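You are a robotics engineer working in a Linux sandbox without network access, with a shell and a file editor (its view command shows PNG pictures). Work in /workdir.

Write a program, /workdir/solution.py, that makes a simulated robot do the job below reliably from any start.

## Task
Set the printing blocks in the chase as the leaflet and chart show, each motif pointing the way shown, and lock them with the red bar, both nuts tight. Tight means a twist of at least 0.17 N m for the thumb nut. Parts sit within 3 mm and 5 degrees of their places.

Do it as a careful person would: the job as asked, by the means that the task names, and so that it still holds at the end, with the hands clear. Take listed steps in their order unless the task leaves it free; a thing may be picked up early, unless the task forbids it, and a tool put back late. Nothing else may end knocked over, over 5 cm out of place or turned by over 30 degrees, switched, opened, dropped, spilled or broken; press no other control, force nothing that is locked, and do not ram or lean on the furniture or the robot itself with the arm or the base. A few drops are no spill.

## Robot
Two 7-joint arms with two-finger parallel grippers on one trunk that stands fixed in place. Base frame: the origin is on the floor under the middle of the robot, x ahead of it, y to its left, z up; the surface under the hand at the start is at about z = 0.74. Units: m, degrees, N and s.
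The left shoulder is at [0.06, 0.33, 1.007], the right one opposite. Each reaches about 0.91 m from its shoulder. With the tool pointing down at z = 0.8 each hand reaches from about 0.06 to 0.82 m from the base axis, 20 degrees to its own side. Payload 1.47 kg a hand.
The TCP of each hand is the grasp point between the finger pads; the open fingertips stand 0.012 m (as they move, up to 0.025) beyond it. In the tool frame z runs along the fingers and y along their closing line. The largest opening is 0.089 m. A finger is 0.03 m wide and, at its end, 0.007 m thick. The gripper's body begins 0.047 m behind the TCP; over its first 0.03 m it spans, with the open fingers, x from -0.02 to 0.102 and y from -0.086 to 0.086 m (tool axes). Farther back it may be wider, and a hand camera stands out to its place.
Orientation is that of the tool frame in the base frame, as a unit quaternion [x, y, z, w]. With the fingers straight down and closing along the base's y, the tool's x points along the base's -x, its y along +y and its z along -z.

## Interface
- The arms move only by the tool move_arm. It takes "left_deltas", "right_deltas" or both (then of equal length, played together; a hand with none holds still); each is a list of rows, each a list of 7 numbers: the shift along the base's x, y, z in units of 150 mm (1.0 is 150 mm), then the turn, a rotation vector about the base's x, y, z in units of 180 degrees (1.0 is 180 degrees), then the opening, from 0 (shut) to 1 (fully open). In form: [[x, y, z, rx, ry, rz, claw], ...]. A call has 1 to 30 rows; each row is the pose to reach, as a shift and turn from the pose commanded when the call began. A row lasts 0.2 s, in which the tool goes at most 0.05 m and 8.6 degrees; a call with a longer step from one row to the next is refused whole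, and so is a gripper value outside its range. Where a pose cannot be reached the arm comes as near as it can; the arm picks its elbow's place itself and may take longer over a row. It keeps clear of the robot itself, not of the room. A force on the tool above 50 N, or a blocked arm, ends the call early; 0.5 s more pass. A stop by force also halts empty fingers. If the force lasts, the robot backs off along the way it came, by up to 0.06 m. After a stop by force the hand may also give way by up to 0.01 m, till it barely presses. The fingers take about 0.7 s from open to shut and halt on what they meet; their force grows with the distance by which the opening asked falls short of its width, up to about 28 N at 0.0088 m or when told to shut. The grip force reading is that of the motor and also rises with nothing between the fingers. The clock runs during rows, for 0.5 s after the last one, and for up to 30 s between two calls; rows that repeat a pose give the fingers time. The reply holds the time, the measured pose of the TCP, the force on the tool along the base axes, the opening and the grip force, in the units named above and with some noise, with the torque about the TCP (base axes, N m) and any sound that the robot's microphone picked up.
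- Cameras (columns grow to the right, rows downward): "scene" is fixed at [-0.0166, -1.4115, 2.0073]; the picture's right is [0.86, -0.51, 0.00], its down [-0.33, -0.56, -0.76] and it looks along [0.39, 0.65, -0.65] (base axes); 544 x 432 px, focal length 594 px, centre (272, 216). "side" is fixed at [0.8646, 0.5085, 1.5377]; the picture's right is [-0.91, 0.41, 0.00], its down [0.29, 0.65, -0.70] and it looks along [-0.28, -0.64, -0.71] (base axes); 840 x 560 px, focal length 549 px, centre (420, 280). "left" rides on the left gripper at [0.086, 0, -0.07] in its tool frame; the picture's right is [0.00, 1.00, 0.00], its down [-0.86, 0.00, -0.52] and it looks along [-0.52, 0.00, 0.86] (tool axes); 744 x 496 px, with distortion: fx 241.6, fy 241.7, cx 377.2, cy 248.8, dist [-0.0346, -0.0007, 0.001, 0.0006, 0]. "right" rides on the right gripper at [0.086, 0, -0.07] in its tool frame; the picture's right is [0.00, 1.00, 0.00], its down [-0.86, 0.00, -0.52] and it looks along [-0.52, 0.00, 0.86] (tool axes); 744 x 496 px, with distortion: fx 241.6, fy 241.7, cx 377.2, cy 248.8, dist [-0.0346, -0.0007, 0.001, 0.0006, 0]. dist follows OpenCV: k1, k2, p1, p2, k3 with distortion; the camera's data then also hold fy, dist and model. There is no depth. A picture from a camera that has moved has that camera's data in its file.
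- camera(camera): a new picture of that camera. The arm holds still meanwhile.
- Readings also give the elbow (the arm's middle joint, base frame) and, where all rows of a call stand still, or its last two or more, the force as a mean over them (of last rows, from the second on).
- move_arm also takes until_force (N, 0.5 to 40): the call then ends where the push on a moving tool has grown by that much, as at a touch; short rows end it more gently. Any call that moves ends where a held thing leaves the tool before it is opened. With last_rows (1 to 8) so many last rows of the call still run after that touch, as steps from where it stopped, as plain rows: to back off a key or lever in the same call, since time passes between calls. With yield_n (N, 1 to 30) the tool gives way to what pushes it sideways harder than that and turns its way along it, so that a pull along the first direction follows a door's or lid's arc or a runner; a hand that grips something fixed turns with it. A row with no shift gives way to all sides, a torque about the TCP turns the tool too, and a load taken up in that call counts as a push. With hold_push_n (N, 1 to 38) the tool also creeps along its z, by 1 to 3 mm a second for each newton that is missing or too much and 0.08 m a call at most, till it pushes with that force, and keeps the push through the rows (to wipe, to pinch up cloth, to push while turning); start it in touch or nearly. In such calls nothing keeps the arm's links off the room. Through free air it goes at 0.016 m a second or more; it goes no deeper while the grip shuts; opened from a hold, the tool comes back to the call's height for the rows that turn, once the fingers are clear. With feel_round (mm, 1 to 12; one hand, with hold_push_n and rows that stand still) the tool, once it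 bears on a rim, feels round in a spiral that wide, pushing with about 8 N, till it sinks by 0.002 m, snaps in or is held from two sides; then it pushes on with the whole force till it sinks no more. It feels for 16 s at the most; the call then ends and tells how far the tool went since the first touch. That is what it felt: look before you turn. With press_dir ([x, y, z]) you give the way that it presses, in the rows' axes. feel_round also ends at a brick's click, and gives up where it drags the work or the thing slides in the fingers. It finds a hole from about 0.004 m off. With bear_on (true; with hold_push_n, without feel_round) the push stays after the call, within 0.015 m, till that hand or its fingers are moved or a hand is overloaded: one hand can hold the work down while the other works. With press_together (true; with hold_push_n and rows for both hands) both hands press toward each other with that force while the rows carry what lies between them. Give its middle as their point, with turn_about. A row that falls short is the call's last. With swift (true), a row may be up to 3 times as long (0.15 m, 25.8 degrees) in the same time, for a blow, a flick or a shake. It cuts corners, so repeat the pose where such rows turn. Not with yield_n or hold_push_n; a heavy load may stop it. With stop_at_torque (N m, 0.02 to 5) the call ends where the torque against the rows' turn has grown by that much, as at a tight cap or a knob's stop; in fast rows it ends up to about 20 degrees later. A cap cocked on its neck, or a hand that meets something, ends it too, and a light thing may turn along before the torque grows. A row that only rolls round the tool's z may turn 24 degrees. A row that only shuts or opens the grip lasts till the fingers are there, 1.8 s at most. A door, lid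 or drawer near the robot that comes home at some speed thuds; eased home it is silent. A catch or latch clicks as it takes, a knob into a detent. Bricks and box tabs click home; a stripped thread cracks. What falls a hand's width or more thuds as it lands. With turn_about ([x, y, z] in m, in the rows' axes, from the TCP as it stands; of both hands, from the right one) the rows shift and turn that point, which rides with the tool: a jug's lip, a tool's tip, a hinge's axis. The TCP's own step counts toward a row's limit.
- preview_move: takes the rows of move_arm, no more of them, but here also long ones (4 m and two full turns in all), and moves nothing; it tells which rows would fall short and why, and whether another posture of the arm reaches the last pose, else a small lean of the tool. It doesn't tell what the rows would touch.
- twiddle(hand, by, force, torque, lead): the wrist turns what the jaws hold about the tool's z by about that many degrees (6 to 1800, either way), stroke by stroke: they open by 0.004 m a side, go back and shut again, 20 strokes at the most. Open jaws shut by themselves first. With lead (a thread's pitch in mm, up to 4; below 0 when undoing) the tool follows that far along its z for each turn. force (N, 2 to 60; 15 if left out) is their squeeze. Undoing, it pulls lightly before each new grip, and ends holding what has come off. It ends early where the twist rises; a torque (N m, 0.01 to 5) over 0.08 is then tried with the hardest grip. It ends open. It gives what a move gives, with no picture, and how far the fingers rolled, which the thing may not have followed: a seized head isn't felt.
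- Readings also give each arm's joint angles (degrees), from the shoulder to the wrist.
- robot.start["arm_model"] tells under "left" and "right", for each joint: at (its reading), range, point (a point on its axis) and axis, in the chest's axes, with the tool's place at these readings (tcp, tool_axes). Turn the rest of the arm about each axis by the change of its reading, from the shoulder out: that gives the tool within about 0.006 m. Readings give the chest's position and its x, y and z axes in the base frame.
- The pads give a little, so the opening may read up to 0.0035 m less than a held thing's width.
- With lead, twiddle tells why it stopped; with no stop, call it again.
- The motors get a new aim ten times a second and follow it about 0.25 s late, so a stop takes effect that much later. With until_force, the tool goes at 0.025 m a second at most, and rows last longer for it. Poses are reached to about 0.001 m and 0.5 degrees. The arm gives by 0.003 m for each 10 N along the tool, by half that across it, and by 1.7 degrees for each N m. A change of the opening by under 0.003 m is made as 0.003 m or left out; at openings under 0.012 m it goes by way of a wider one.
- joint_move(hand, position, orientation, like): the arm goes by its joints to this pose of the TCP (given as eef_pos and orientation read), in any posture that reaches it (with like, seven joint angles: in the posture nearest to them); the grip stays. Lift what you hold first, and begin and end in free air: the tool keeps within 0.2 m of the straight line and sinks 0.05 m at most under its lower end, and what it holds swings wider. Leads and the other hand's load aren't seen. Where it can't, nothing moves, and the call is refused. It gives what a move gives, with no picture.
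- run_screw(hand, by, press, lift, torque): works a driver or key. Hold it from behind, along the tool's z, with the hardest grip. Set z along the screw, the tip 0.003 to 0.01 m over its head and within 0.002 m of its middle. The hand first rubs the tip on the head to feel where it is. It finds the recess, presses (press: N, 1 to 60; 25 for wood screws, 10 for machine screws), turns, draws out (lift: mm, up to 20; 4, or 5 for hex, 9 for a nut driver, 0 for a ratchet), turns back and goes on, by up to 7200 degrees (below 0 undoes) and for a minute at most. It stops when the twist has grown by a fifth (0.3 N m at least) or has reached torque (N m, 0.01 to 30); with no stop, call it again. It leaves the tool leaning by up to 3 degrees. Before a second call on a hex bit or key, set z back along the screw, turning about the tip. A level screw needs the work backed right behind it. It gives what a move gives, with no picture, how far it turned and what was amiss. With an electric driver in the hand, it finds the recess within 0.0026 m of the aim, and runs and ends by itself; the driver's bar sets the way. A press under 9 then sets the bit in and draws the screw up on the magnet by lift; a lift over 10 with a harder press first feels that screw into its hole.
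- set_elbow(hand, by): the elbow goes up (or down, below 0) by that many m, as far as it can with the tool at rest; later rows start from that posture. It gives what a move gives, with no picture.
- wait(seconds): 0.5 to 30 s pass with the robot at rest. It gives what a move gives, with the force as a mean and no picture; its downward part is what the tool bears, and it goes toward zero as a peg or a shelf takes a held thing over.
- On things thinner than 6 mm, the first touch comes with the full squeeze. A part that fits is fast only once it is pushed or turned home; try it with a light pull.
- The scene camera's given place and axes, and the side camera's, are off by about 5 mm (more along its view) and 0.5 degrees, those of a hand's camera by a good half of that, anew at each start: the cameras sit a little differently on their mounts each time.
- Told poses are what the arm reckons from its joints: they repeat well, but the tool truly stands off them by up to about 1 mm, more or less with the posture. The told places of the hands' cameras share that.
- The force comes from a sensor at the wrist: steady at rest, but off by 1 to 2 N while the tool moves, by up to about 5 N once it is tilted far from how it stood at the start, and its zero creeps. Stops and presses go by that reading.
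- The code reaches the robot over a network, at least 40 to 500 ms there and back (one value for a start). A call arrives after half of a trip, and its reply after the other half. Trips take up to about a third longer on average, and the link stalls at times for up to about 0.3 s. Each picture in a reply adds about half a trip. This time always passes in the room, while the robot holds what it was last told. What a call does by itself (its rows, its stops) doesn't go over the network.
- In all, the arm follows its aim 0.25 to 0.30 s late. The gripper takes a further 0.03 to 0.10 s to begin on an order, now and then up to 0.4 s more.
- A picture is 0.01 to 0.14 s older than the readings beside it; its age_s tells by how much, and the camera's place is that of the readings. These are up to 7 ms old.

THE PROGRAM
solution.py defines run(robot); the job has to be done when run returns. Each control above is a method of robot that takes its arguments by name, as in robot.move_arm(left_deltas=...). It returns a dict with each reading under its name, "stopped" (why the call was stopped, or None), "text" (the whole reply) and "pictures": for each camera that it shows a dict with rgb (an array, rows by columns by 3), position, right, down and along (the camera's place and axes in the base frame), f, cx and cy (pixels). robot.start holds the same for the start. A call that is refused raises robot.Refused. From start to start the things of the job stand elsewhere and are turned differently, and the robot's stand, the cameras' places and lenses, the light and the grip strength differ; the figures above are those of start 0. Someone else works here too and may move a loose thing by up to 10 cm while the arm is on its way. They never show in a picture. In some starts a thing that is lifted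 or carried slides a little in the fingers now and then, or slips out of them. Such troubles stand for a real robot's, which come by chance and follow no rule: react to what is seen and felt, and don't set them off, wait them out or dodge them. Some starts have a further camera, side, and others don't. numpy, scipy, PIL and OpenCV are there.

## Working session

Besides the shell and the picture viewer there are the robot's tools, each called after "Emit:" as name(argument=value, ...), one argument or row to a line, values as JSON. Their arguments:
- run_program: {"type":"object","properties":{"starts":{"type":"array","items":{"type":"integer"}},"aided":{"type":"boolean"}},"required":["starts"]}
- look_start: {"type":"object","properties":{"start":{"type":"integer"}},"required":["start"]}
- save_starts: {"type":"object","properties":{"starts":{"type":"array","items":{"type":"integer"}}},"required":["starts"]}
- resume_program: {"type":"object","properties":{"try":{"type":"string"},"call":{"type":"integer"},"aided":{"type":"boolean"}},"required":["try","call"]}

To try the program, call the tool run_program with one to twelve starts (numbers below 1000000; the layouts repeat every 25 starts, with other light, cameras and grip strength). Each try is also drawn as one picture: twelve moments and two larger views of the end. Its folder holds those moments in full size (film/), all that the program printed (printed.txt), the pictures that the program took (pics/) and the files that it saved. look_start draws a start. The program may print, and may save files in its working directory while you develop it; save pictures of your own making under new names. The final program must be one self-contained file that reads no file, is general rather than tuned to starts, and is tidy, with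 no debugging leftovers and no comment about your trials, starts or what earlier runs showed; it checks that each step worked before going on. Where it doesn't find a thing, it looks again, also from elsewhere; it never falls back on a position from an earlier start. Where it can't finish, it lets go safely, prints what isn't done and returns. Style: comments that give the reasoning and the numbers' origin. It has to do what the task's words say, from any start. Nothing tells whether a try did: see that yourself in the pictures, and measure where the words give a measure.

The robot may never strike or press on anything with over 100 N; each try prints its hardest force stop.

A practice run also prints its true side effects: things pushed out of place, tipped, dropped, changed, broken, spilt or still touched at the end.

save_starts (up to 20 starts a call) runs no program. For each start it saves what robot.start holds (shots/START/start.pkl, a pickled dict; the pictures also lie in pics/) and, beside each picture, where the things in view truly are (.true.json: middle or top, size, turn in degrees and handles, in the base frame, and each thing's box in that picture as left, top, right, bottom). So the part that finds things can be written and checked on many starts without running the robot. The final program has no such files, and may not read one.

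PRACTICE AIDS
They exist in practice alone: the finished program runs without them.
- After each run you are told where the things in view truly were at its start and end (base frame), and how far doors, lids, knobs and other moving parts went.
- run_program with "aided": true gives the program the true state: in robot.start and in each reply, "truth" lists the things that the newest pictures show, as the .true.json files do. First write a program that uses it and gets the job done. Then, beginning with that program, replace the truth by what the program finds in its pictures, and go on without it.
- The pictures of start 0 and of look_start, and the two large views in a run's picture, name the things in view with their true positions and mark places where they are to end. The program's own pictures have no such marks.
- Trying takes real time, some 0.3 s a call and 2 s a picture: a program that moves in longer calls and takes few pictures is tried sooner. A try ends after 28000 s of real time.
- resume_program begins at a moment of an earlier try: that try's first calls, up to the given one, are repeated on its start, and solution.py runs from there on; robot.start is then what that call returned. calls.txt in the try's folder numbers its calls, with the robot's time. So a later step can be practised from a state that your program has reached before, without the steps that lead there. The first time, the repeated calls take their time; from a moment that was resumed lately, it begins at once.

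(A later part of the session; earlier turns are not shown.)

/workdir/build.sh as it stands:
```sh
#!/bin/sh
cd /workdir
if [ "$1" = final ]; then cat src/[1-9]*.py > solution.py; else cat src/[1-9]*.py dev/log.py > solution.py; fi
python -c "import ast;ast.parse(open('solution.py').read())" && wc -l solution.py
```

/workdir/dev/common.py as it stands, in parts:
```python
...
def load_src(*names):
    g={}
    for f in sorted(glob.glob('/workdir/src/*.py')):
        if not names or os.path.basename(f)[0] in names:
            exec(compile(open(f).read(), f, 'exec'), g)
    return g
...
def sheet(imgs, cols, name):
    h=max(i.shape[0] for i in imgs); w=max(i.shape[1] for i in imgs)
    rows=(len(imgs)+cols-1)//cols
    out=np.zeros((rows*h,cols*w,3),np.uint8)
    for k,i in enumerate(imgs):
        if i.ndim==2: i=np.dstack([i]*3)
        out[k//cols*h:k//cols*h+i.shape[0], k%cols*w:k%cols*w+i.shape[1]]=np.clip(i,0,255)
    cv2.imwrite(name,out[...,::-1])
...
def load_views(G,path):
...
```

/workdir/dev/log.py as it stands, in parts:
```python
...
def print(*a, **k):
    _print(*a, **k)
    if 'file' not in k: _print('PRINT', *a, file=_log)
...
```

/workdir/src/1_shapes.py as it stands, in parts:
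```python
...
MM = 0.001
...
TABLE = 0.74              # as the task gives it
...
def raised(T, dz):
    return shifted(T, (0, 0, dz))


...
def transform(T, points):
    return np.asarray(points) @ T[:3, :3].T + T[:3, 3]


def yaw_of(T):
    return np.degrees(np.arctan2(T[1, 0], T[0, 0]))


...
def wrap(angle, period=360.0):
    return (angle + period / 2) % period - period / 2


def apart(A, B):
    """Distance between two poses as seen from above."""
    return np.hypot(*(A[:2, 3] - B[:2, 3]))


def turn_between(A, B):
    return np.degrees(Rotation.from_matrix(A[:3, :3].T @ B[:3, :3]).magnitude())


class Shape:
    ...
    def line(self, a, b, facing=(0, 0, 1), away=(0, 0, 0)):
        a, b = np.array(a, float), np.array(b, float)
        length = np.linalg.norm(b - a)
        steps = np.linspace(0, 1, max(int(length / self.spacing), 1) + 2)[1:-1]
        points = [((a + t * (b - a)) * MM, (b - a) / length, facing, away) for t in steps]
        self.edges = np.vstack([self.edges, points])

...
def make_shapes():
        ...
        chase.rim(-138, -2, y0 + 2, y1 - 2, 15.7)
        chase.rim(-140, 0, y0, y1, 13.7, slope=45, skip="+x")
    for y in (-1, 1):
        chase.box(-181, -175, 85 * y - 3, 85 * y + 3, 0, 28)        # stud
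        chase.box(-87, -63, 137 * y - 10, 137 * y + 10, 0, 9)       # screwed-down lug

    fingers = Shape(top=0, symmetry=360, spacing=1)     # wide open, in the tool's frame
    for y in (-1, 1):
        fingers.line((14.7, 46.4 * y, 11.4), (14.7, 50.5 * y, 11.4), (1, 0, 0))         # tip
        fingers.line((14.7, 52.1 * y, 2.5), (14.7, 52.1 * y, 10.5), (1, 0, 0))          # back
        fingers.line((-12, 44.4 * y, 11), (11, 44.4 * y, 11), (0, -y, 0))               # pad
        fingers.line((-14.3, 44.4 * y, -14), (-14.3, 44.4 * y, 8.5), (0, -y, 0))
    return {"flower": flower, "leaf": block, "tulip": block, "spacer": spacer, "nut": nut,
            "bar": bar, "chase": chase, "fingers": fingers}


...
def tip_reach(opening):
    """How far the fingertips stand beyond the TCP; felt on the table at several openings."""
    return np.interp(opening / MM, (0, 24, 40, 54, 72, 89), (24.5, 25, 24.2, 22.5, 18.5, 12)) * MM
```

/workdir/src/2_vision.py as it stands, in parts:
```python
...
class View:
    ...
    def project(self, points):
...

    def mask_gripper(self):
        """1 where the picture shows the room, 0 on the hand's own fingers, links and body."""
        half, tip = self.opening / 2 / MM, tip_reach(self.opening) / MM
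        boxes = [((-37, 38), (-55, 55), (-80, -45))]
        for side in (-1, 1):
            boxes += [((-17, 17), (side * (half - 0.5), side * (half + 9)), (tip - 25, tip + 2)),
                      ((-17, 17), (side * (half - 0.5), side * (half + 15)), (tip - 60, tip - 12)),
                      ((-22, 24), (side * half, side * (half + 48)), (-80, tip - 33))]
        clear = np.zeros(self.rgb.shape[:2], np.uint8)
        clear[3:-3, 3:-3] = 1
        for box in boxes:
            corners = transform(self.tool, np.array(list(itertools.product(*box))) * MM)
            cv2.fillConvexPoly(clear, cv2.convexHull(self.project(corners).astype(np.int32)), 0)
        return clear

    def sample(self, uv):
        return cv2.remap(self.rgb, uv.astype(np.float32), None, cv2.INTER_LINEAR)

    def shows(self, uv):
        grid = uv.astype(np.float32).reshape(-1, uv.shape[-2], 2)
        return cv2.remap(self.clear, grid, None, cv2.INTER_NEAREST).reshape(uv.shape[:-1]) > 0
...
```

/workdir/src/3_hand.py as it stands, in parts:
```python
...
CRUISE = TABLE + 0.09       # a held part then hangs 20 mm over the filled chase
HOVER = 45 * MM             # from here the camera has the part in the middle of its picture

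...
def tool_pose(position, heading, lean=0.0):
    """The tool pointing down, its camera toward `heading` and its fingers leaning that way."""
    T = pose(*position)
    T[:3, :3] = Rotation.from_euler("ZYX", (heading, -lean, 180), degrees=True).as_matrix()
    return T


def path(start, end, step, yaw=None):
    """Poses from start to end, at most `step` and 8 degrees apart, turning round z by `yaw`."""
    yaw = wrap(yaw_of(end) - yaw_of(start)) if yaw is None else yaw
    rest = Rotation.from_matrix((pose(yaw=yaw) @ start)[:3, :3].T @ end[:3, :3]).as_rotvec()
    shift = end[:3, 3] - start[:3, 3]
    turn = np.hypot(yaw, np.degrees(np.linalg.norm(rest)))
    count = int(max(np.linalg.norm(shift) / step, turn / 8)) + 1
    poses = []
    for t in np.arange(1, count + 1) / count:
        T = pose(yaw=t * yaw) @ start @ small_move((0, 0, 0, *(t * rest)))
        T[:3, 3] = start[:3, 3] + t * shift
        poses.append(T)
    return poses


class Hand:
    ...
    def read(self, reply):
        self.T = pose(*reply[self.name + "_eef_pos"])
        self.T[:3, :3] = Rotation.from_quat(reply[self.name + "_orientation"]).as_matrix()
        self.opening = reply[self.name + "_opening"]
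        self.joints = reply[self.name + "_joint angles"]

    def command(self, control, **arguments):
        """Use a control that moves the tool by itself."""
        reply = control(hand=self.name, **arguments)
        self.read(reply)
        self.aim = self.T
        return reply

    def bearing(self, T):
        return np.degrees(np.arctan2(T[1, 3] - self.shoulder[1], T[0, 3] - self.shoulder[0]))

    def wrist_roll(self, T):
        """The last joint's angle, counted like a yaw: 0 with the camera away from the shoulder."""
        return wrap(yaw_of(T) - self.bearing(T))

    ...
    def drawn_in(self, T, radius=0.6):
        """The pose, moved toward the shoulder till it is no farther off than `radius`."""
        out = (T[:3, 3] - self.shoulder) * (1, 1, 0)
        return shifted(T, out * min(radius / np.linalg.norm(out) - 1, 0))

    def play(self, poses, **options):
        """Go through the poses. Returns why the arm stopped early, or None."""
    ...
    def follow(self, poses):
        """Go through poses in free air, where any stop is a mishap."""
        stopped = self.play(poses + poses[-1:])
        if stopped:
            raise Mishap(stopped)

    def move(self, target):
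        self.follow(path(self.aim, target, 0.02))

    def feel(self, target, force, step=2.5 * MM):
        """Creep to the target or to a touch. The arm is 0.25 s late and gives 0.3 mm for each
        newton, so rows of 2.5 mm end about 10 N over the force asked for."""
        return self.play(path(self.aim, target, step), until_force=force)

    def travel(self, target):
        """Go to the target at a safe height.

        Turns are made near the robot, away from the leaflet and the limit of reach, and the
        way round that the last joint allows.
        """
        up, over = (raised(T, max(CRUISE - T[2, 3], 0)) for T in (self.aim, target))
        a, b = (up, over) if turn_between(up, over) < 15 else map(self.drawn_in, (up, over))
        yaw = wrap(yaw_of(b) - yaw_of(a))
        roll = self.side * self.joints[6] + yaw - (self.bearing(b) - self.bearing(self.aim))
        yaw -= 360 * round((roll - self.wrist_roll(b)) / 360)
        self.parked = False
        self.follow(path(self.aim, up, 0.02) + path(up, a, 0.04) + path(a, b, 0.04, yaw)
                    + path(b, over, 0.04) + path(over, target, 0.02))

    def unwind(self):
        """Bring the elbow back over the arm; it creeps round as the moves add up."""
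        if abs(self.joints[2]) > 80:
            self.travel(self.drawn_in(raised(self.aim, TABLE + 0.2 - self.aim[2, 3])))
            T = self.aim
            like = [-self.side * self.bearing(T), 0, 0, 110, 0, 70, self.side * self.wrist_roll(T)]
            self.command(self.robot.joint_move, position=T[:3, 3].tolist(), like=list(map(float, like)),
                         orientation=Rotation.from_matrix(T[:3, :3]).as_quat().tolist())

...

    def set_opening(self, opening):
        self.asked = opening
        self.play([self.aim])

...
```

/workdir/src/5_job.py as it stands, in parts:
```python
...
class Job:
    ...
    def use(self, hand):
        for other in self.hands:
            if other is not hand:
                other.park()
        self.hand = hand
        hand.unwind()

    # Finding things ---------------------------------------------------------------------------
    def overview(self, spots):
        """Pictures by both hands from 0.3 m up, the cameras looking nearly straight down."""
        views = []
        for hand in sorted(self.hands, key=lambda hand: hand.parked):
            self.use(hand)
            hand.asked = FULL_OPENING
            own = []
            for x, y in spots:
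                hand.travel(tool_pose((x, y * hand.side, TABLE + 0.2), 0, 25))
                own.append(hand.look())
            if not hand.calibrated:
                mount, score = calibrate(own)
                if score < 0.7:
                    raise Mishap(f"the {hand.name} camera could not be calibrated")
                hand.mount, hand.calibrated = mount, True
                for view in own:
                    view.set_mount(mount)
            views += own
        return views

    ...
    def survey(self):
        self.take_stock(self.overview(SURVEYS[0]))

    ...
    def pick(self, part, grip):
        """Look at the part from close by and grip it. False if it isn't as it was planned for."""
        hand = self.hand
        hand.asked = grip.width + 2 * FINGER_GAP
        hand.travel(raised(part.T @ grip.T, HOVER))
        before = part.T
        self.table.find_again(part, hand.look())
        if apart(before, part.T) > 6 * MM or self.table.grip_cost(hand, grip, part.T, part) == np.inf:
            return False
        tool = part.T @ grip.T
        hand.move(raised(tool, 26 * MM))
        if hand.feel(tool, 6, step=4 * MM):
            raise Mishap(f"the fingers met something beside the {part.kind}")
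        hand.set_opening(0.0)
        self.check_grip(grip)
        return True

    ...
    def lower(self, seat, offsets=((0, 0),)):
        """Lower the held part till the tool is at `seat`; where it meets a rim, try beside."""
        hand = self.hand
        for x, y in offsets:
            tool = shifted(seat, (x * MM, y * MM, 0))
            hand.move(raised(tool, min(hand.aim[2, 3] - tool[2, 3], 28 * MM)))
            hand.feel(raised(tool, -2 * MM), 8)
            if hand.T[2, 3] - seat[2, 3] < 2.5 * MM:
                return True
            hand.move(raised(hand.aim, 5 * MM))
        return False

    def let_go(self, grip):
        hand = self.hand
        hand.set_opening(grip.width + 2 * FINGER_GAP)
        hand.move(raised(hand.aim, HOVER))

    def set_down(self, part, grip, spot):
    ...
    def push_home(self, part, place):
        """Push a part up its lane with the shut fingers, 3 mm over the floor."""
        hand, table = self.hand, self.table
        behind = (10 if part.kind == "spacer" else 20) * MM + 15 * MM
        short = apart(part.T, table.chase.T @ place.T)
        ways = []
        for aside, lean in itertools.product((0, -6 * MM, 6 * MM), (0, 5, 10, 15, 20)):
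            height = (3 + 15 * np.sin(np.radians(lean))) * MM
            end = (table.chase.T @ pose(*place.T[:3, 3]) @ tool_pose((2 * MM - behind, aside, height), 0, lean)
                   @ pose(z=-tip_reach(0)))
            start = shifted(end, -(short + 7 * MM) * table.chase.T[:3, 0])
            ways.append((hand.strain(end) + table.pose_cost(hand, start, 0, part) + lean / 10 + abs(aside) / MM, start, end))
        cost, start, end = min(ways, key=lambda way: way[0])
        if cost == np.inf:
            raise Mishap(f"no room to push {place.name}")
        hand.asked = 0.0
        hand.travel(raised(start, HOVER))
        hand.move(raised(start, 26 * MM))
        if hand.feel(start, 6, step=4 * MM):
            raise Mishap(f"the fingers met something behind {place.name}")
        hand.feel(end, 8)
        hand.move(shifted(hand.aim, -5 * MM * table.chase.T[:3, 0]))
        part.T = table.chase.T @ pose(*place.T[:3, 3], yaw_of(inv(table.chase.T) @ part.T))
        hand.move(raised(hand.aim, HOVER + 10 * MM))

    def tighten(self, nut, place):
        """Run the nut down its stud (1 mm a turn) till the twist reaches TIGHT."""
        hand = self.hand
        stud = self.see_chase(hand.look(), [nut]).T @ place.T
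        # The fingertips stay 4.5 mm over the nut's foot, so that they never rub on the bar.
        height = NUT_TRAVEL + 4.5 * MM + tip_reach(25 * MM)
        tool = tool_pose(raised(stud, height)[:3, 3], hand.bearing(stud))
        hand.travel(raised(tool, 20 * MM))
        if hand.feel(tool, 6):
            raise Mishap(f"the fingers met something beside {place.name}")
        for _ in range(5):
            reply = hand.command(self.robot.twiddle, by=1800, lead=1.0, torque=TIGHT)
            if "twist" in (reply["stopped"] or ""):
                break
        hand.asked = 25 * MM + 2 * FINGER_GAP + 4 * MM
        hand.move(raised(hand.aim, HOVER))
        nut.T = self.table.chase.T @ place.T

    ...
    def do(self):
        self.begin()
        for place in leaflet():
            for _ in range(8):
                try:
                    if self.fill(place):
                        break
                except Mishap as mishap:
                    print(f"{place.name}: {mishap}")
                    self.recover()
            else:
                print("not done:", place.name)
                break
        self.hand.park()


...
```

```bash
cd /workdir && grep -v "^      fit\|\[shot" runs/009_start28/log.txt | head -170 | tail -135| cut -c1-170; python - <<'E'
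import pickle
s=pickle.load(open('/workdir/shots/0/start.pkl','rb'))
import pprint
pprint.pprint(s['arm_model'],width=200)
E
```

```text
   = offset (-16.8 -1.2 0.0 y-0.3 t0.0) 0.0s
  push_home spacer(672.6 29.6 748.0 y-0.4 t0.0) the spacer of column 2
      .34 100s move l [642.6  29.9 820.8] h-0.2 o0.0 F [0.0, 0.3, 0.0] tz0.010 [ 35  46 -11  75   9  60  22] e1.17  
      .35 101s move l [642.9  31.3 801.2] h-0.2 o0.0 F [-0.4, 0.0, 0.1] tz0.010 [ 34  47 -10  76   9  58  22] e1.17  
      .36 103s move l [642.4  30.8 775.1] h-0.2 o0.0 F [-0.1, 0.0, -0.1] tz0.010 [ 34  50 -10  76  10  55  22] e1.16 uf 
      .37 106s move l [665.2  30.6 775.8] h-0.2 o0.0 F [-3.7, 1.2, 0.3] tz0.030 [ 32  54 -10  67  10  59  22] e1.14 uf 
      .38 108s move l [660.9  30.7 775.8] h-0.2 o0.0 F [0.1, 0.3, -0.1] tz0.020 [ 33  53 -10  70  10  58  22] e1.14  
      .39 110s move l [661.   30.7 830.6] h-0.2 o0.0 F [-0.3, 0.1, -0.1] tz0.000 [ 33  49 -10  68   9  64  22] e1.16  
  offset spacer(689.3 30.7 748.0 y-0.4 t0.0) the spacer of column 2
   = offset (0.3 -0.4 -0.0 y-0.2 t0.0) 0.0s
  fill the spacer of column 4
   = next_move direct True cost 2.8 right spacer(681.8 -173.5 739.3 y34.2 t0.0) lean 0 width 20 drop (672.0 -93.3 748.0 y179.9 t0.0) 0.2s
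      .41 115s move l [300.  549.8 999.8] h40.1 o0.0 F [-0.2, 0.2, 0.2] tz0.010 [  6 -40 -38 138 -24  76  21] e1.26  
      .42 117s move l [300.1 549.6 999.9] h40.0 o0.0 F [-0.2, 0.2, 0.1] tz0.010 [  6 -40 -38 138 -24  76  21] e1.26  
  pick spacer(681.8 -173.5 739.3 y34.2 t0.0) 
      .43 122s move r [ 681.9 -173.5  812.9] h-55.8 o27.7 F [-0.2, -0.5, 0.1] tz0.000 [ 27  44 -18  81  15  57  62] e1.18  
      .45 124s move r [ 680.2 -173.9  792.6] h-55.8 o27.7 F [-0.4, 0.1, 0.4] tz0.000 [ 27  46 -17  82  15  55  61] e1.18  
      .46 126s move r [ 681.  -173.8  767. ] h-55.8 o27.7 F [-0.4, 0.0, 0.2] tz0.010 [ 28  48 -19  82  18  52  60] e1.16 uf 
      .47 128s move r [ 680.8 -173.3  767.1] h-55.8 o19.9 F [0.0, 0.2, 0.0] tz0.000 [ 28  48 -19  82  18  52  60] e1.16  
  put_in spacer(680.7 -173.2 739.0 y34.2 t0.0)   the spacer of column 4
  bring spacer(680.7 -173.2 739.0 y34.2 t0.0)  
      .48 133s move r [ 625.3 -131.7  830.2] h51.3 o19.9 F [-0.1, -0.6, -0.4] tz-0.010 [ 19  33   1  94   0  53 -32] e1.22  
      .49 136s move r [672.6 -93.  820.8] h89.7 o19.9 F [-0.1, -0.2, -0.6] tz0.000 [ 16  46   8  75  -7  60 -65] e1.17  
  lower  
      .51 138s move r [673.3 -91.2 805.4] h90.0 o19.9 F [-0.1, 0.0, -0.7] tz0.000 [ 14  47   9  76  -5  56 -67] e1.17  
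      .52 141s move r [674.9 -93.4 779.8] h90.0 o19.9 F [-1.4, -3.5, 4.9] tz0.050 [ 14  49   9  77  -5  54 -67] e1.16 uf 
      .53 143s move r [674.9 -93.6 779.5] h90.0 o28.0 F [-0.6, -0.1, 0.1] tz0.000 [ 14  49   9  76  -6  54 -67] e1.16  
      .54 145s move r [673.6 -90.5 821.1] h90.0 o28.0 F [-0.4, -0.4, 0.3] tz0.000 [ 14  46  10  76  -5  58 -67] e1.18  
  offset spacer(673.3 -93.3 748.0 y179.9 t0.0) the spacer of column 4
   = offset (-15.3 0.2 -0.0 y-179.8 t0.0) 0.0s
  push_home spacer(673.7 -93.1 748.0 y-180.0 t0.0) the spacer of column 4
      .56 150s move r [643.6 -92.6 819.2] h0.0 o0.0 F [0.5, -0.1, 0.3] tz0.000 [27 40 -6 85  5 55 20] e1.20  
      .57 152s move r [642.4 -92.9 800.1] h0.0 o0.0 F [0.0, -0.3, 0.2] tz0.000 [27 42 -6 86  5 53 19] e1.19  
      .58 154s move r [643.7 -93.  775. ] h0.0 o0.0 F [-0.1, -0.7, -0.2] tz0.000 [26 44 -6 86  5 50 19] e1.18 uf 
      .59 157s move r [665.3 -92.7 774. ] h0.0 o0.0 F [-1.7, -0.3, 0.1] tz0.010 [25 48 -5 78  5 54 19] e1.16 uf 
      .60 158s move r [660.7 -93.2 774.9] h0.0 o0.0 F [-0.2, 0.1, 0.4] tz0.010 [26 47 -5 80  5 53 19] e1.17  
      .61 160s move r [660.9 -92.7 829.9] h0.0 o0.0 F [0.1, -0.1, 0.1] tz0.000 [26 43 -6 79  4 59 19] e1.19  
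  offset spacer(689.0 -93.3 748.0 y-180.0 t0.0) the spacer of column 4
   = offset (0.2 -0.1 -0.0 y-179.8 t0.0) 0.0s
  fill the flower of column 1
   = next_move direct True cost 0.1 left flower(609.4 232.3 739.2 y29.2 t0.0) lean 0 width 40 drop (673.5 92.7 748.0 y-0.1 t0.0) 0.6s
      .63 166s move r [ 299.6 -550.  1000.1] h-40.1 o0.0 F [-0.8, 0.0, -0.3] tz0.000 [ -3 -36 -32 138 -18  74  15] e1.27  
      .64 168s move r [ 299.8 -549.8 1000. ] h-40.1 o0.0 F [-0.4, -0.2, -0.3] tz0.000 [ -3 -36 -32 138 -18  74  15] e1.27  
  pick flower(609.4 232.3 739.2 y29.2 t0.0) 
      .65 172s move l [609.6 232.8 819.5] h29.7 o47.6 F [0.0, 0.3, 0.1] tz0.010 [ 30  29 -22 106  14  48  30] e1.24  
      .67 174s move l [609.3 231.6 800.3] h29.2 o47.6 F [-0.3, 0.4, -0.1] tz0.020 [ 29  31 -21 106  15  46  29] e1.23  
      .68 177s move l [609.8 231.9 774.5] h29.2 o47.6 F [-0.2, 1.0, -0.2] tz0.010 [ 28  34 -20 107  16  42  29] e1.22 uf 
      .69 179s move l [609.3 231.6 774.1] h29.2 o40.0 F [-0.1, 0.3, -0.3] tz0.000 [ 29  34 -20 107  16  42  29] e1.22  
  put_in flower(609.4 231.4 739.4 y29.0 t0.0)   the flower of column 1
  bring flower(609.4 231.4 739.4 y29.0 t0.0)  
      .70 182s move l [673.7  92.4 828.3] h-0.2 o40.0 F [-0.3, 0.2, -0.3] tz0.010 [ 29  46 -12  74  10  61  16] e1.17  
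  lower  
      .72 185s move l [674.   93.  811.6] h-0.2 o40.0 F [-0.4, 0.4, -0.2] tz0.010 [ 29  47 -12  75  10  59  16] e1.17  
      .73 188s move l [674.8  92.4 782.3] h-0.2 o40.0 F [0.0, 0.0, 0.5] tz0.000 [ 29  50 -11  75  10  56  16] e1.16 uf 
      .74 189s move l [674.9  92.6 783.3] h-0.2 o40.0 F [-0.3, -0.1, -0.2] tz0.000 [ 29  50 -11  75  10  56  16] e1.16  
      .75 192s move l [679.   92.8 782.8] h0.0 o40.0 F [-1.0, 0.1, -0.7] tz0.010 [ 28  51 -11  73  10  57  16] e1.15 uf stopped in row 6 (left hand): the force on the too
      .76 193s move l [679.6  93.1 783.6] h0.0 o47.9 F [-0.1, 0.0, 0.0] tz0.000 [ 28  51 -11  73  10  57  16] e1.15  
      .77 195s move l [679.   93.3 829.2] h0.0 o47.9 F [-0.4, 0.4, -0.1] tz0.010 [ 28  47 -11  72   9  62  16] e1.17  
  offset flower(677.5 92.7 748.0 y-0.1 t0.0) the flower of column 1
   = offset (-0.2 0.5 0.0 y-0.2 t0.0) 0.0s
  fill the leaf of column 1
   = next_move direct True cost 0.1 left leaf(704.2 317.3 740.0 y111.1 t0.0) lean 0 width 40 drop (633.5 92.8 748.0 y-0.1 t0.0) 0.2s
  pick leaf(704.2 317.3 740.0 y111.1 t0.0) 
      .79 201s move l [704.4 316.9 820. ] h111.2 o47.9 F [-0.4, 0.0, -0.2] tz0.010 [ 24  48 -33  78  28  62  98] e1.17  
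      .80 202s move l [704.1 317.  820.3] h111.1 o47.9 F [-0.3, 0.1, -0.2] tz0.010 [ 24  48 -33  79  28  61  98] e1.17  
      .82 204s move l [705.1 317.1 801.2] h111.2 o47.9 F [-0.5, 0.1, -0.2] tz0.010 [ 24  50 -32  79  28  60  97] e1.16  
      .83 207s move l [705.4 316.5 774.8] h111.1 o47.9 F [0.0, 0.0, -0.2] tz0.010 [ 23  52 -31  79  29  57  97] e1.15 uf 
      .84 209s move l [705.5 316.7 774.8] h111.2 o40.0 F [-0.1, 0.2, -0.4] tz0.000 [ 23  52 -31  79  29  57  97] e1.15  
  put_in leaf(705.4 316.6 740.1 y111.3 t0.0)   the leaf of column 1
  bring leaf(705.4 316.6 740.1 y111.3 t0.0)  
      .85 214s move l [632.9  92.5 830. ] h0.0 o40.0 F [-0.5, 0.2, -0.3] tz0.000 [ 31  38 -11  88   9  55  17] e1.21  
      .86 215s move l [633.7  92.4 828.4] h0.1 o40.0 F [-0.4, 0.1, -0.2] tz0.010 [ 31  38 -11  88   9  55  17] e1.21  
  lower  
      .88 217s move l [633.7  92.6 812.5] h0.1 o40.0 F [-0.2, 0.1, -0.5] tz0.000 [ 31  39 -11  88   9  53  17] e1.20  
      .89 221s move l [633.9  92.6 782.8] h0.1 o40.0 F [0.2, 0.1, 2.2] tz0.010 [ 31  42 -11  89   9  50  17] e1.19 uf 
      .90 222s move l [633.8  92.6 782.8] h0.1 o40.0 F [-0.1, 0.4, 1.0] tz0.000 [ 31  42 -11  89   9  50  17] e1.19  
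      .91 224s move l [639.   92.8 783.1] h0.1 o40.0 F [-5.9, 0.9, 2.4] tz0.000 [ 30  43 -10  87   9  51  17] e1.19 uf 
      .92 227s move l [639.   93.1 783.1] h0.1 o47.9 F [-0.4, 0.2, -0.1] tz0.020 [ 30  43 -10  87   9  51  17] e1.19  
      .93 228s move l [641.9  92.7 828.3] h0.1 o47.9 F [0.1, 0.1, -0.1] tz0.000 [ 30  40 -11  85   8  56  17] e1.20  
  offset leaf(639.0 92.8 748.0 y-0.1 t0.0) the leaf of column 1
   = offset (-0.5 0.5 -0.0 y-0.2 t0.0) 0.0s
  fill the tulip of column 1
   = next_move direct True cost -0.0 left tulip(708.1 169.7 740.1 y8.2 t0.0) lean 0 width 40 drop (593.5 92.9 748.0 y-0.1 t0.0) 0.2s
  pick tulip(708.1 169.7 740.1 y8.2 t0.0) 
      .95 232s move l [708.8 170.2 820.4] h8.3 o47.9 F [-0.3, 0.1, -0.1] tz0.000 [ 22  49 -12  70  10  62  17] e1.16  
      .97 234s move l [709.4 169.9 800.3] h8.3 o47.9 F [-0.5, 0.1, -0.1] tz0.010 [ 22  51 -12  70  10  60  17] e1.15  
      .98 237s move l [709.1 169.9 774.3] h8.1 o47.9 F [-0.3, 0.2, 0.0] tz0.000 [ 21  53 -12  70  11  58  16] e1.14 uf 
      .99 238s move l [709.5 169.8 775.5] h8.1 o40.0 F [-0.1, 0.4, 1.9] tz0.020 [ 21  53 -12  70  11  58  16] e1.14  
  put_in tulip(708.6 169.7 740.2 y8.2 t0.0)   the tulip of column 1
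  bring tulip(708.6 169.7 740.2 y8.2 t0.0)  
      .100 241s move l [620.9 110.9 830.2] h1.5 o0.0 F [-0.3, 0.2, 0.0] tz0.000 [ 30  34 -10  93   7  53  18] e1.22  stopped in row 8 (left hand): the held thing left the
  !! bring Mishap: stopped in row 8 (left hand): the held thing left the tool; the commanded pose is now the measured one
  !! put_in Mishap: stopped in row 8 (left hand): the held thing left the tool; the commanded pose is now the measured one
  !! fill Mishap: stopped in row 8 (left hand): the held thing left the tool; the commanded pose is now the measured one
PRINT the tulip of column 1: stopped in row 8 (left hand): the held thing left the tool; the commanded pose is now the measured one
  recover
      .101 242s move l [621.  111.2 829.9] h1.6 o8.1 F [-0.1, 0.1, -0.1] tz0.000 [ 30  34 -10  93   7  53  18] e1.22  
      .102 244s move l [621.1 110.9 875.1] h1.6 o8.1 F [-0.2, 0.4, 0.0] tz0.000 [ 30  31 -11  91   6  59  19] e1.23  
  survey
  overview 
      .103 249s move l [369.6 419.9 939.7] h0.2 o88.8 F [-0.8, 0.9, 1.9] tz-0.050 [  6 -52 -30 167 -26  38  -2] e1.22  
      .105 253s move l [620.  399.9 940.1] h0.2 o88.8 F [-0.8, 1.0, 2.2] tz-0.050 [ 34   8 -42 124  18  26 -21] e1.29  
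      .107 257s move l [620.1  99.6 940.4] h0.2 o88.8 F [-1.1, 0.9, 2.0] tz-0.040 [ 60  17 -38 113  -1  30  26] e1.28  
      .109 261s move l [370.2  99.8 940.3] h0.2 o88.8 F [-0.8, 0.8, 1.9] tz-0.040 [ 71 -29 -27 151 -45  45  75] e1.29  
      .111 266s move l [ 300.1  550.4 1000.1] h39.8 o88.8 F [-0.6, 0.0, 0.0] tz0.010 [ 37 -64 -52 135 -45  95  42] e1.17  
      .112 270s move r [ 370.  -419.6  940.5] h-0.2 o88.8 F [-0.6, -0.1, -0.5] tz0.010 [  7 -52 -30 167 -26  39  -1] e1.22  
      .114 274s move r [ 620.2 -399.9  939.8] h-0.2 o88.8 F [0.0, -0.2, -0.2] tz0.020 [ 37   8 -45 124  19  27 -22] e1.29  
      .116 278s move r [ 619.8 -100.   940.1] h-0.2 o88.8 F [0.1, -0.3, 0.2] tz0.030 [ 63  17 -41 113   2  31  24] e1.27  
      .118 282s move r [370.3 -99.8 940. ] h0.2 o88.8 F [0.0, -0.2, 0.1] tz0.030 [ 75 -30 -30 151 -47  47  77] e1.28  
  take_stock 
   = find_loose True fl(553,-448,740)0.89 le(570,436,740)0.88 tu(784,-174,740)0.83 tu(784,-271,740)0.76 nu(478,255,740)0.74 le(471,-76,740)0.74 ba(745,-8,740)0.71 fl(373,
  fill the tulip of column 1
   = next_move direct True cost 0.3 right tulip(513.5 169.7 739.9 y150.7 t0.0) lean 0 width 40 drop (593.5 92.9 748.0 y-0.1 t0.0) 0.3s
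  pick tulip(513.5 169.7 739.9 y150.7 t0.0) 
      .120 302s move r [453.6  92.5 841.1] h135.7 o47.6 F [0.2, -0.2, 0.1] tz0.010 [ 175  -53 -112   97  -50   67  -60] e1.17  
      .121 304s move r [462.1 110.8 831.9] h148.1 o47.6 F [-0.1, 0.0, -0.6] tz0.020 [175 -80 -89  90 -80  90 -63] e1.06  right hand out of reach, approached as far as the
  !! pick Mishap: the arm fell short
  !! fill Mishap: the arm fell short
PRINT the tulip of column 1: the arm fell short
  recover
      .122 305s move r [462.8 110.6 831.8] h148.0 o55.7 F [-0.1, -0.9, -0.2] tz0.010 [175 -80 -89  89 -79  90 -63] e1.06  
      .123 307s move r [464.4 108.8 862.2] h148.0 o55.7 F [-0.1, -0.1, -0.3] tz0.010 [176 -71 -94  88 -70  87 -65] e1.10  right hand out of reach, approached as far as th
  !! recover Mishap: the arm fell short
Traceback (most recent call last):
  File "solution.py", line 1142, in do
    if self.fill(place):
       ~~~~~~~~~^^^^^^^
  File "solution.py", line 1203, in g
    try: r = f(self, *a, **k)
             ~^^^^^^^^^^^^^^^
  File "solution.py", line 1111, in fill
    if not self.pick(part, move.grip):
           ~~~~~~~~~^^^^^^^^^^^^^^^^^
  File "solution.py", line 1203, in g
    try: r = f(self, *a, **k)
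{'left': {'at': [50.76, -17.15, -12.59, 115.59, -3.74, 81.2, -140.7],
          'axis': [[0.0, 0.0, -1.0], [0.7745, 0.6326, 0.0], [0.1865, -0.2284, -0.9555], [0.624, 0.7788, -0.0643], [-0.765, 0.6256, 0.1531], [0.6331, 0.7741, 0.0002], [-0.0001, -0.0002, 1.0]],
          'point': [[0.06, 0.33, 0.0], [0.06, 0.33, 0.0], [0.0053, 0.3969, 0.28], [0.0452, 0.3662, 0.2951], [0.3195, 0.1484, 0.3191], [0.3195, 0.1484, 0.3191], [0.3784, 0.1003, 0.2221]],
          'range': [[-175.0, 175.0], [-116.0, 118.0], [-175.0, 175.0], [-3.0, 181.0], [-175.0, 175.0], [-95.0, 178.0], [-175.0, 175.0]],
          'slides': [False, False, False, False, False, False, False],
          'tcp': [0.3784, 0.1003, 0.0723],
          'tool_axes': [[-1.0, -0.0004, -0.0001], [-0.0004, 1.0, 0.0002], [0.0001, 0.0002, -1.0]]},
 'right': {'at': [82.35, -25.0, -49.88, 121.87, -19.39, 75.56, -139.77],
           'axis': [[0.0, 0.0, 1.0], [-0.9911, 0.1331, 0.0], [-0.0563, -0.4189, 0.9063], [-0.5464, 0.7726, 0.3232], [0.7394, 0.6263, -0.2471], [-0.646, 0.7633, 0.0016], [0.0008, 0.0028, -1.0]],
           'point': [[0.06, -0.33, 0.0], [0.06, -0.33, 0.0], [0.0435, -0.4527, 0.2655], [0.0874, -0.4277, 0.2798], [0.3711, -0.2212, 0.266], [0.3711, -0.2212, 0.266], [0.4292, -0.1719, 0.1692]],
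           'range': [[-175.0, 175.0], [-116.0, 118.0], [-175.0, 175.0], [-3.0, 181.0], [-175.0, 175.0], [-95.0, 178.0], [-175.0, 175.0]],
           'slides': [False, False, False, False, False, False, False],
           'tcp': [0.4293, -0.1715, 0.0194],
           'tool_axes': [[-1.0, -0.0002, -0.0008], [-0.0002, 1.0, 0.0028], [0.0008, 0.0028, -1.0]]}}
```

```bash
cd /workdir && cat > dev/t11.py <<'E'
import sys; sys.path.insert(0,'dev')
from common import *
G=load_src('1','2')
vs=load_views(G,'009_start28')
print([(v.number,round(v.opening*1000)) for v in vs])
ims=[]
seen=set()
for v in vs:
    o=round(v.opening*1000/4)
    if o in seen: continue
    seen.add(o)
    im=v.rgb.astype(np.uint8).copy()
    im=np.clip((im/255.)**0.6*255,0,255).astype(np.uint8)
    c,_=cv2.findContours(v.clear,cv2.RETR_LIST,cv2.CHAIN_APPROX_NONE)
    cv2.drawContours(im,c,-1,(255,0,0),1)
    ims.append(im[150:,40:-40])
sheet(ims[:6],2,'/tmp/a.png')
E
python dev/t11.py
```

```text
[(0, 89), (1, 89), (2, 89), (3, 89), (4, 89), (5, 89), (6, 89), (7, 89), (8, 28), (9, 20), (10, 28), (11, 0), (12, 28), (13, 20), (14, 28), (15, 0), (16, 48), (17, 40), (18, 48), (19, 48), (20, 40), (21, 48), (22, 48), (23, 89), (24, 89), (25, 89), (26, 89), (27, 89), (28, 89), (29, 89), (30, 89)]
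```

View /tmp/a.png

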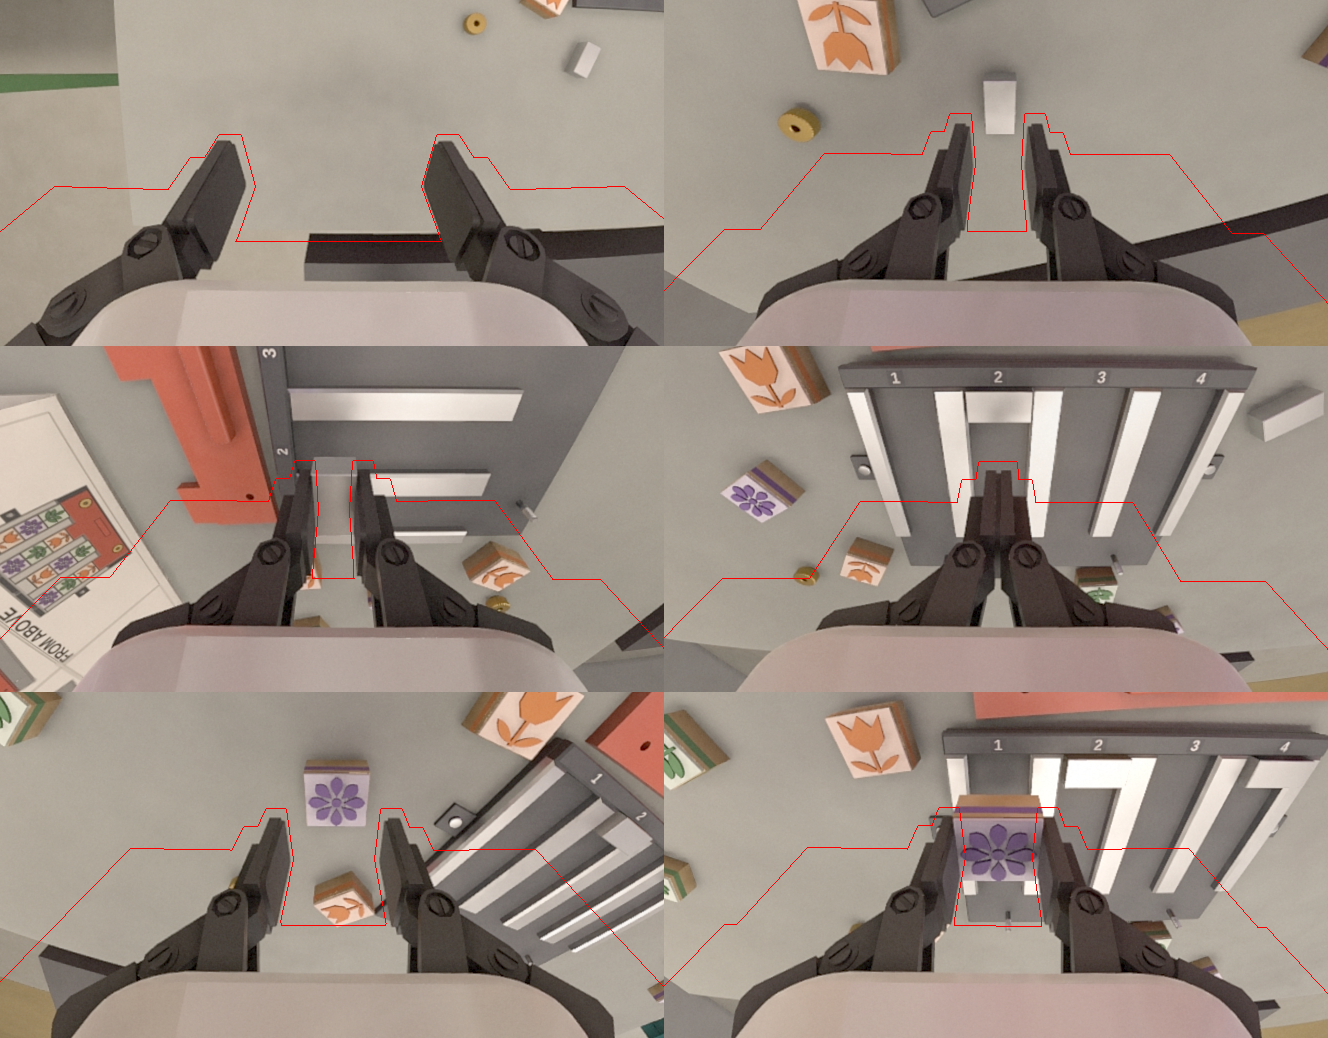

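```bash
cd /workdir && python - <<'E'
import re
s=open('src/2_vision.py').read() if 'def mask_gripper' in open('src/2_vision.py').read() else None
f='src/2_vision.py' if s else 'src/1_shapes.py'
s=open(f).read()
a=s.index('    def mask_gripper'); b=s.index('    def sample')
s=s[:a]+'''    def mask_gripper(self):
        """1 where the picture shows the room, 0 on the hand's own fingers, links and body."""
        def box(*ranges):
            return list(itertools.product(*ranges))

        half, tip = self.opening / 2 / MM, tip_reach(self.opening) / MM
        hulls = [box((-30, 29), (-45, 45), (-80, -46))]
        for side in (-1, 1):
            hulls += [box((-16, 16), (side * (half - 0.5), side * (half + 9)), (tip - 25, tip + 1.5)),
                      box((-16, 16), (side * (half - 0.5), side * (half + 14)), (tip - 55, tip - 15)),
                      box((-18, 20), (side * (half + 2), side * (half + 21)), (tip - 55, tip - 34))
                      + box((-18, 20), (side * 20, side * (half / 2 + 50)), (-80, -57))]
        clear = np.zeros(self.rgb.shape[:2], np.uint8)
        clear[3:-3, 3:-3] = 1
        for hull in hulls:
            corners = self.project(transform(self.tool, np.array(hull) * MM))
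            cv2.fillConvexPoly(clear, cv2.convexHull(corners.astype(np.int32)), 0)
        return clear

'''+s[b:]
open(f,'w').write(s)
s=open('src/1_shapes.py').read()
s=s.replace("fingers.line((14.7, 46.4 * y, 11.4), (14.7, 50.5 * y, 11.4), (1, 0, 0))         # tip","fingers.line((14.7, 46.4 * y, 12), (14.7, 50.5 * y, 12), (1, 0, 0))             # tip")
s=s.replace("fingers.line((-12, 44.4 * y, 11), (11, 44.4 * y, 11), (0, -y, 0))               # pad","fingers.line((-12, 44.4 * y, 11.6), (11, 44.4 * y, 11.6), (0, -y, 0))           # pad")
open('src/1_shapes.py','w').write(s)
E
python dev/t11.py
```

```text
[(0, 89), (1, 89), (2, 89), (3, 89), (4, 89), (5, 89), (6, 89), (7, 89), (8, 28), (9, 20), (10, 28), (11, 0), (12, 28), (13, 20), (14, 28), (15, 0), (16, 48), (17, 40), (18, 48), (19, 48), (20, 40), (21, 48), (22, 48), (23, 89), (24, 89), (25, 89), (26, 89), (27, 89), (28, 89), (29, 89), (30, 89)]
```

View /tmp/a.png

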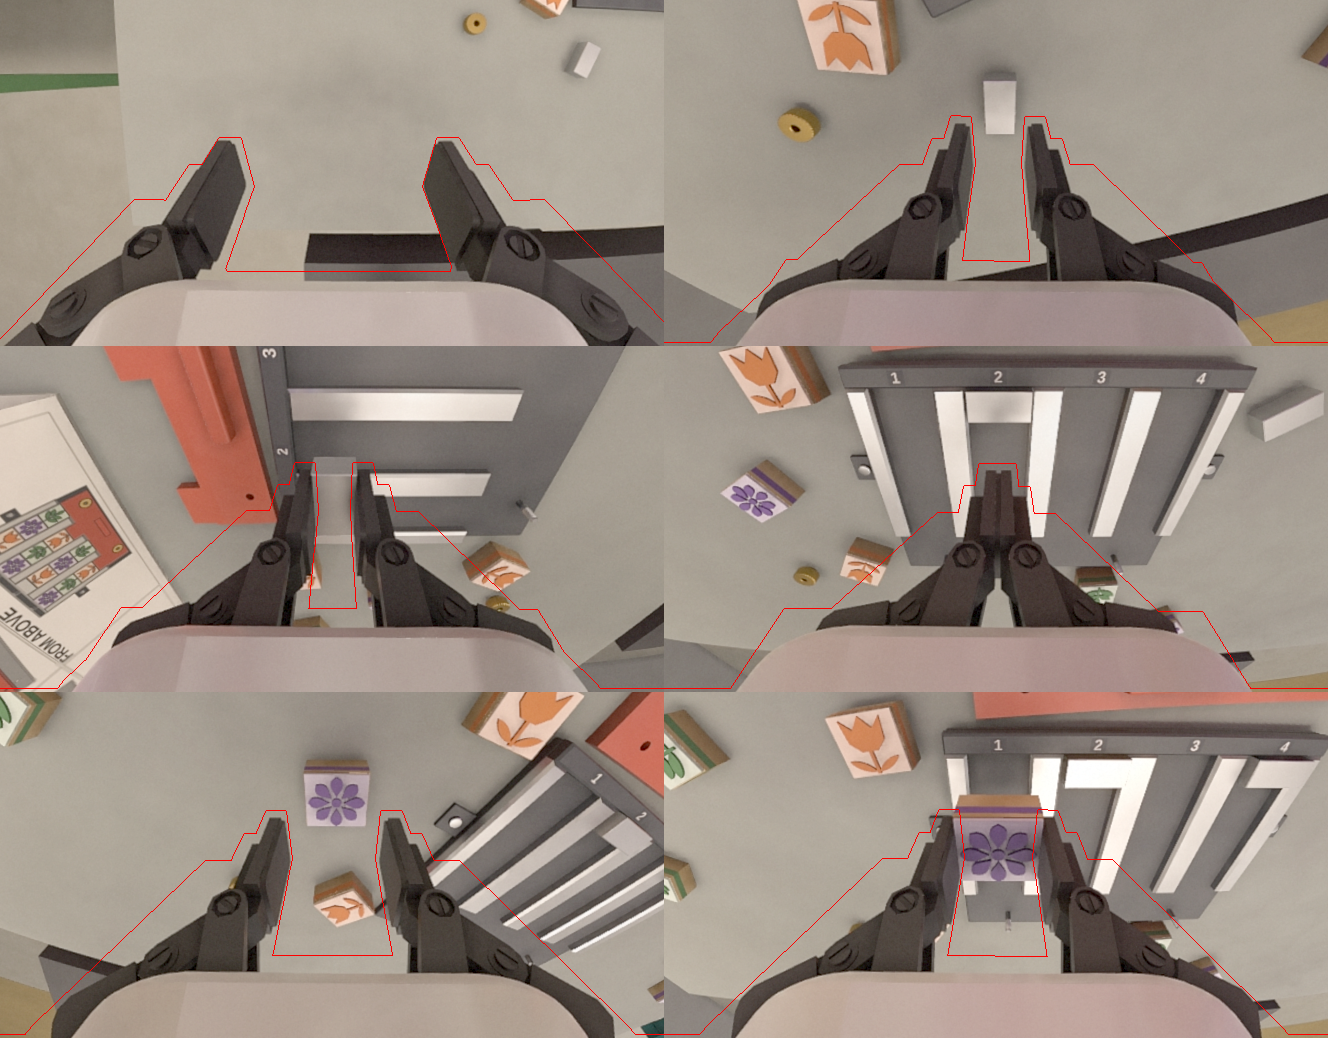

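```bash
cd /workdir && cp -r src backup/src_002 && python - <<'E'
s=open('src/3_hand.py').read()
a=s.index('    def unwind'); b=s.index('    def set_opening')
s=s[:a]+'''    def swing(self, target):
        """Bring the empty hand to the target, with the elbow on top.

        In rows the elbow creeps round the arm till the first joint is at its end, so a long way
        goes by the joints. As that may stray and sink by 0.05 m, it is done high and drawn in.
        """
        if apart(self.aim, target) > 0.12 or turn_between(self.aim, target) > 45 or abs(self.joints[2]) > 30:
            start, end = (self.drawn_in(raised(T, max(SWING - T[2, 3], 0)), 0.65) for T in (self.aim, target))
            if not np.allclose(start, self.aim):
                self.play(self.route(start))
            like = [-self.side * self.bearing(end), 0, 0, 110, 0, 70, self.side * self.wrist_roll(end)]
            try:
                self.command(self.robot.joint_move, position=end[:3, 3].tolist(), like=list(map(float, like)),
                             orientation=Rotation.from_matrix(end[:3, :3]).as_quat().tolist())
            except self.robot.Refused:
                pass                    # rows will have to do
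        self.travel(target)

    def park(self):
        if not self.parked:
            self.swing(tool_pose((0.3, 0.55 * self.side, TABLE + 0.26), 40 * self.side))
            self.parked = True

'''+s[b:]
a=s.index('    def travel'); b=s.index('    def swing')
s=s[:a]+'''    def route(self, target):
        """The poses that lead to the target at a safe height.

        Turns are made near the robot, away from the leaflet and the limit of reach, and the
        way round that the last joint allows.
        """
        up, over = (raised(T, max(CRUISE - T[2, 3], 0)) for T in (self.aim, target))
        a, b = (up, over) if turn_between(up, over) < 15 else map(self.drawn_in, (up, over))
        yaw = wrap(yaw_of(b) - yaw_of(a))
        roll = self.side * self.joints[6] + yaw - (self.bearing(b) - self.bearing(self.aim))
        yaw -= 360 * round((roll - self.wrist_roll(b)) / 360)
        return (path(self.aim, up, 0.02) + path(up, a, 0.04) + path(a, b, 0.04, yaw)
                + path(b, over, 0.04) + path(over, target, 0.02))

    def travel(self, target):
        self.parked = False
        self.follow(self.route(target))

'''+s[b:]
s=s.replace('''HOVER = 45 * MM ''','''SWING = TABLE + 0.13        # 0.05 m lower, the fingertips are still 20 mm over everything
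HOVER = 45 * MM ''')
s=s.replace('''    count = int(max(np.linalg.norm(shift) / step, turn / 8)) + 1
''','''    count = int(max(np.linalg.norm(shift) / step, turn / 8) + 0.99)
''')
s=s.replace('''        stopped = self.play(poses + poses[-1:])
''','''        stopped = self.play(poses + poses[-1:] or [self.aim])
''')
open('src/3_hand.py','w').write(s)

s=open('src/5_job.py').read()
s=s.replace("        self.hand = hand\n        hand.unwind()\n","        self.hand = hand\n")
s=s.replace("hand.travel(tool_pose((x, y * hand.side","hand.swing(tool_pose((x, y * hand.side")
s=s.replace("hand.travel(raised(part.T @ grip.T, HOVER))","hand.swing(raised(part.T @ grip.T, HOVER))")
s=s.replace("hand.travel(raised(start, HOVER))","hand.swing(raised(start, HOVER))")
s=s.replace("hand.travel(raised(tool, 20 * MM))","hand.swing(raised(tool, 20 * MM))")
s=s.replace("hand.feel(raised(tool, -2 * MM), 8)","hand.feel(raised(tool, -3 * MM), 8)")
s=s.replace("        hand.move(raised(hand.aim, HOVER))\n        self.survey()","        hand.play(path(hand.aim, raised(hand.aim, HOVER), 0.02))\n        self.survey()")
s=s.replace("            for _ in range(8):","            for _ in range(6):")
open('src/5_job.py','w').write(s)
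E
grep -n "def feel" -A6 src/3_hand.py; ./build.sh
```

```text
122:    def feel(self, target, force, step=2.5 * MM):
123-        """Creep to the target or to a touch. The arm is 0.25 s late and gives 0.3 mm for each
124-        newton, so rows of 2.5 mm end about 10 N over the force asked for."""
125-        return self.play(path(self.aim, target, step), until_force=force)
126-
127-    def route(self, target):
128-        """The poses that lead to the target at a safe height.
1239 solution.py
```

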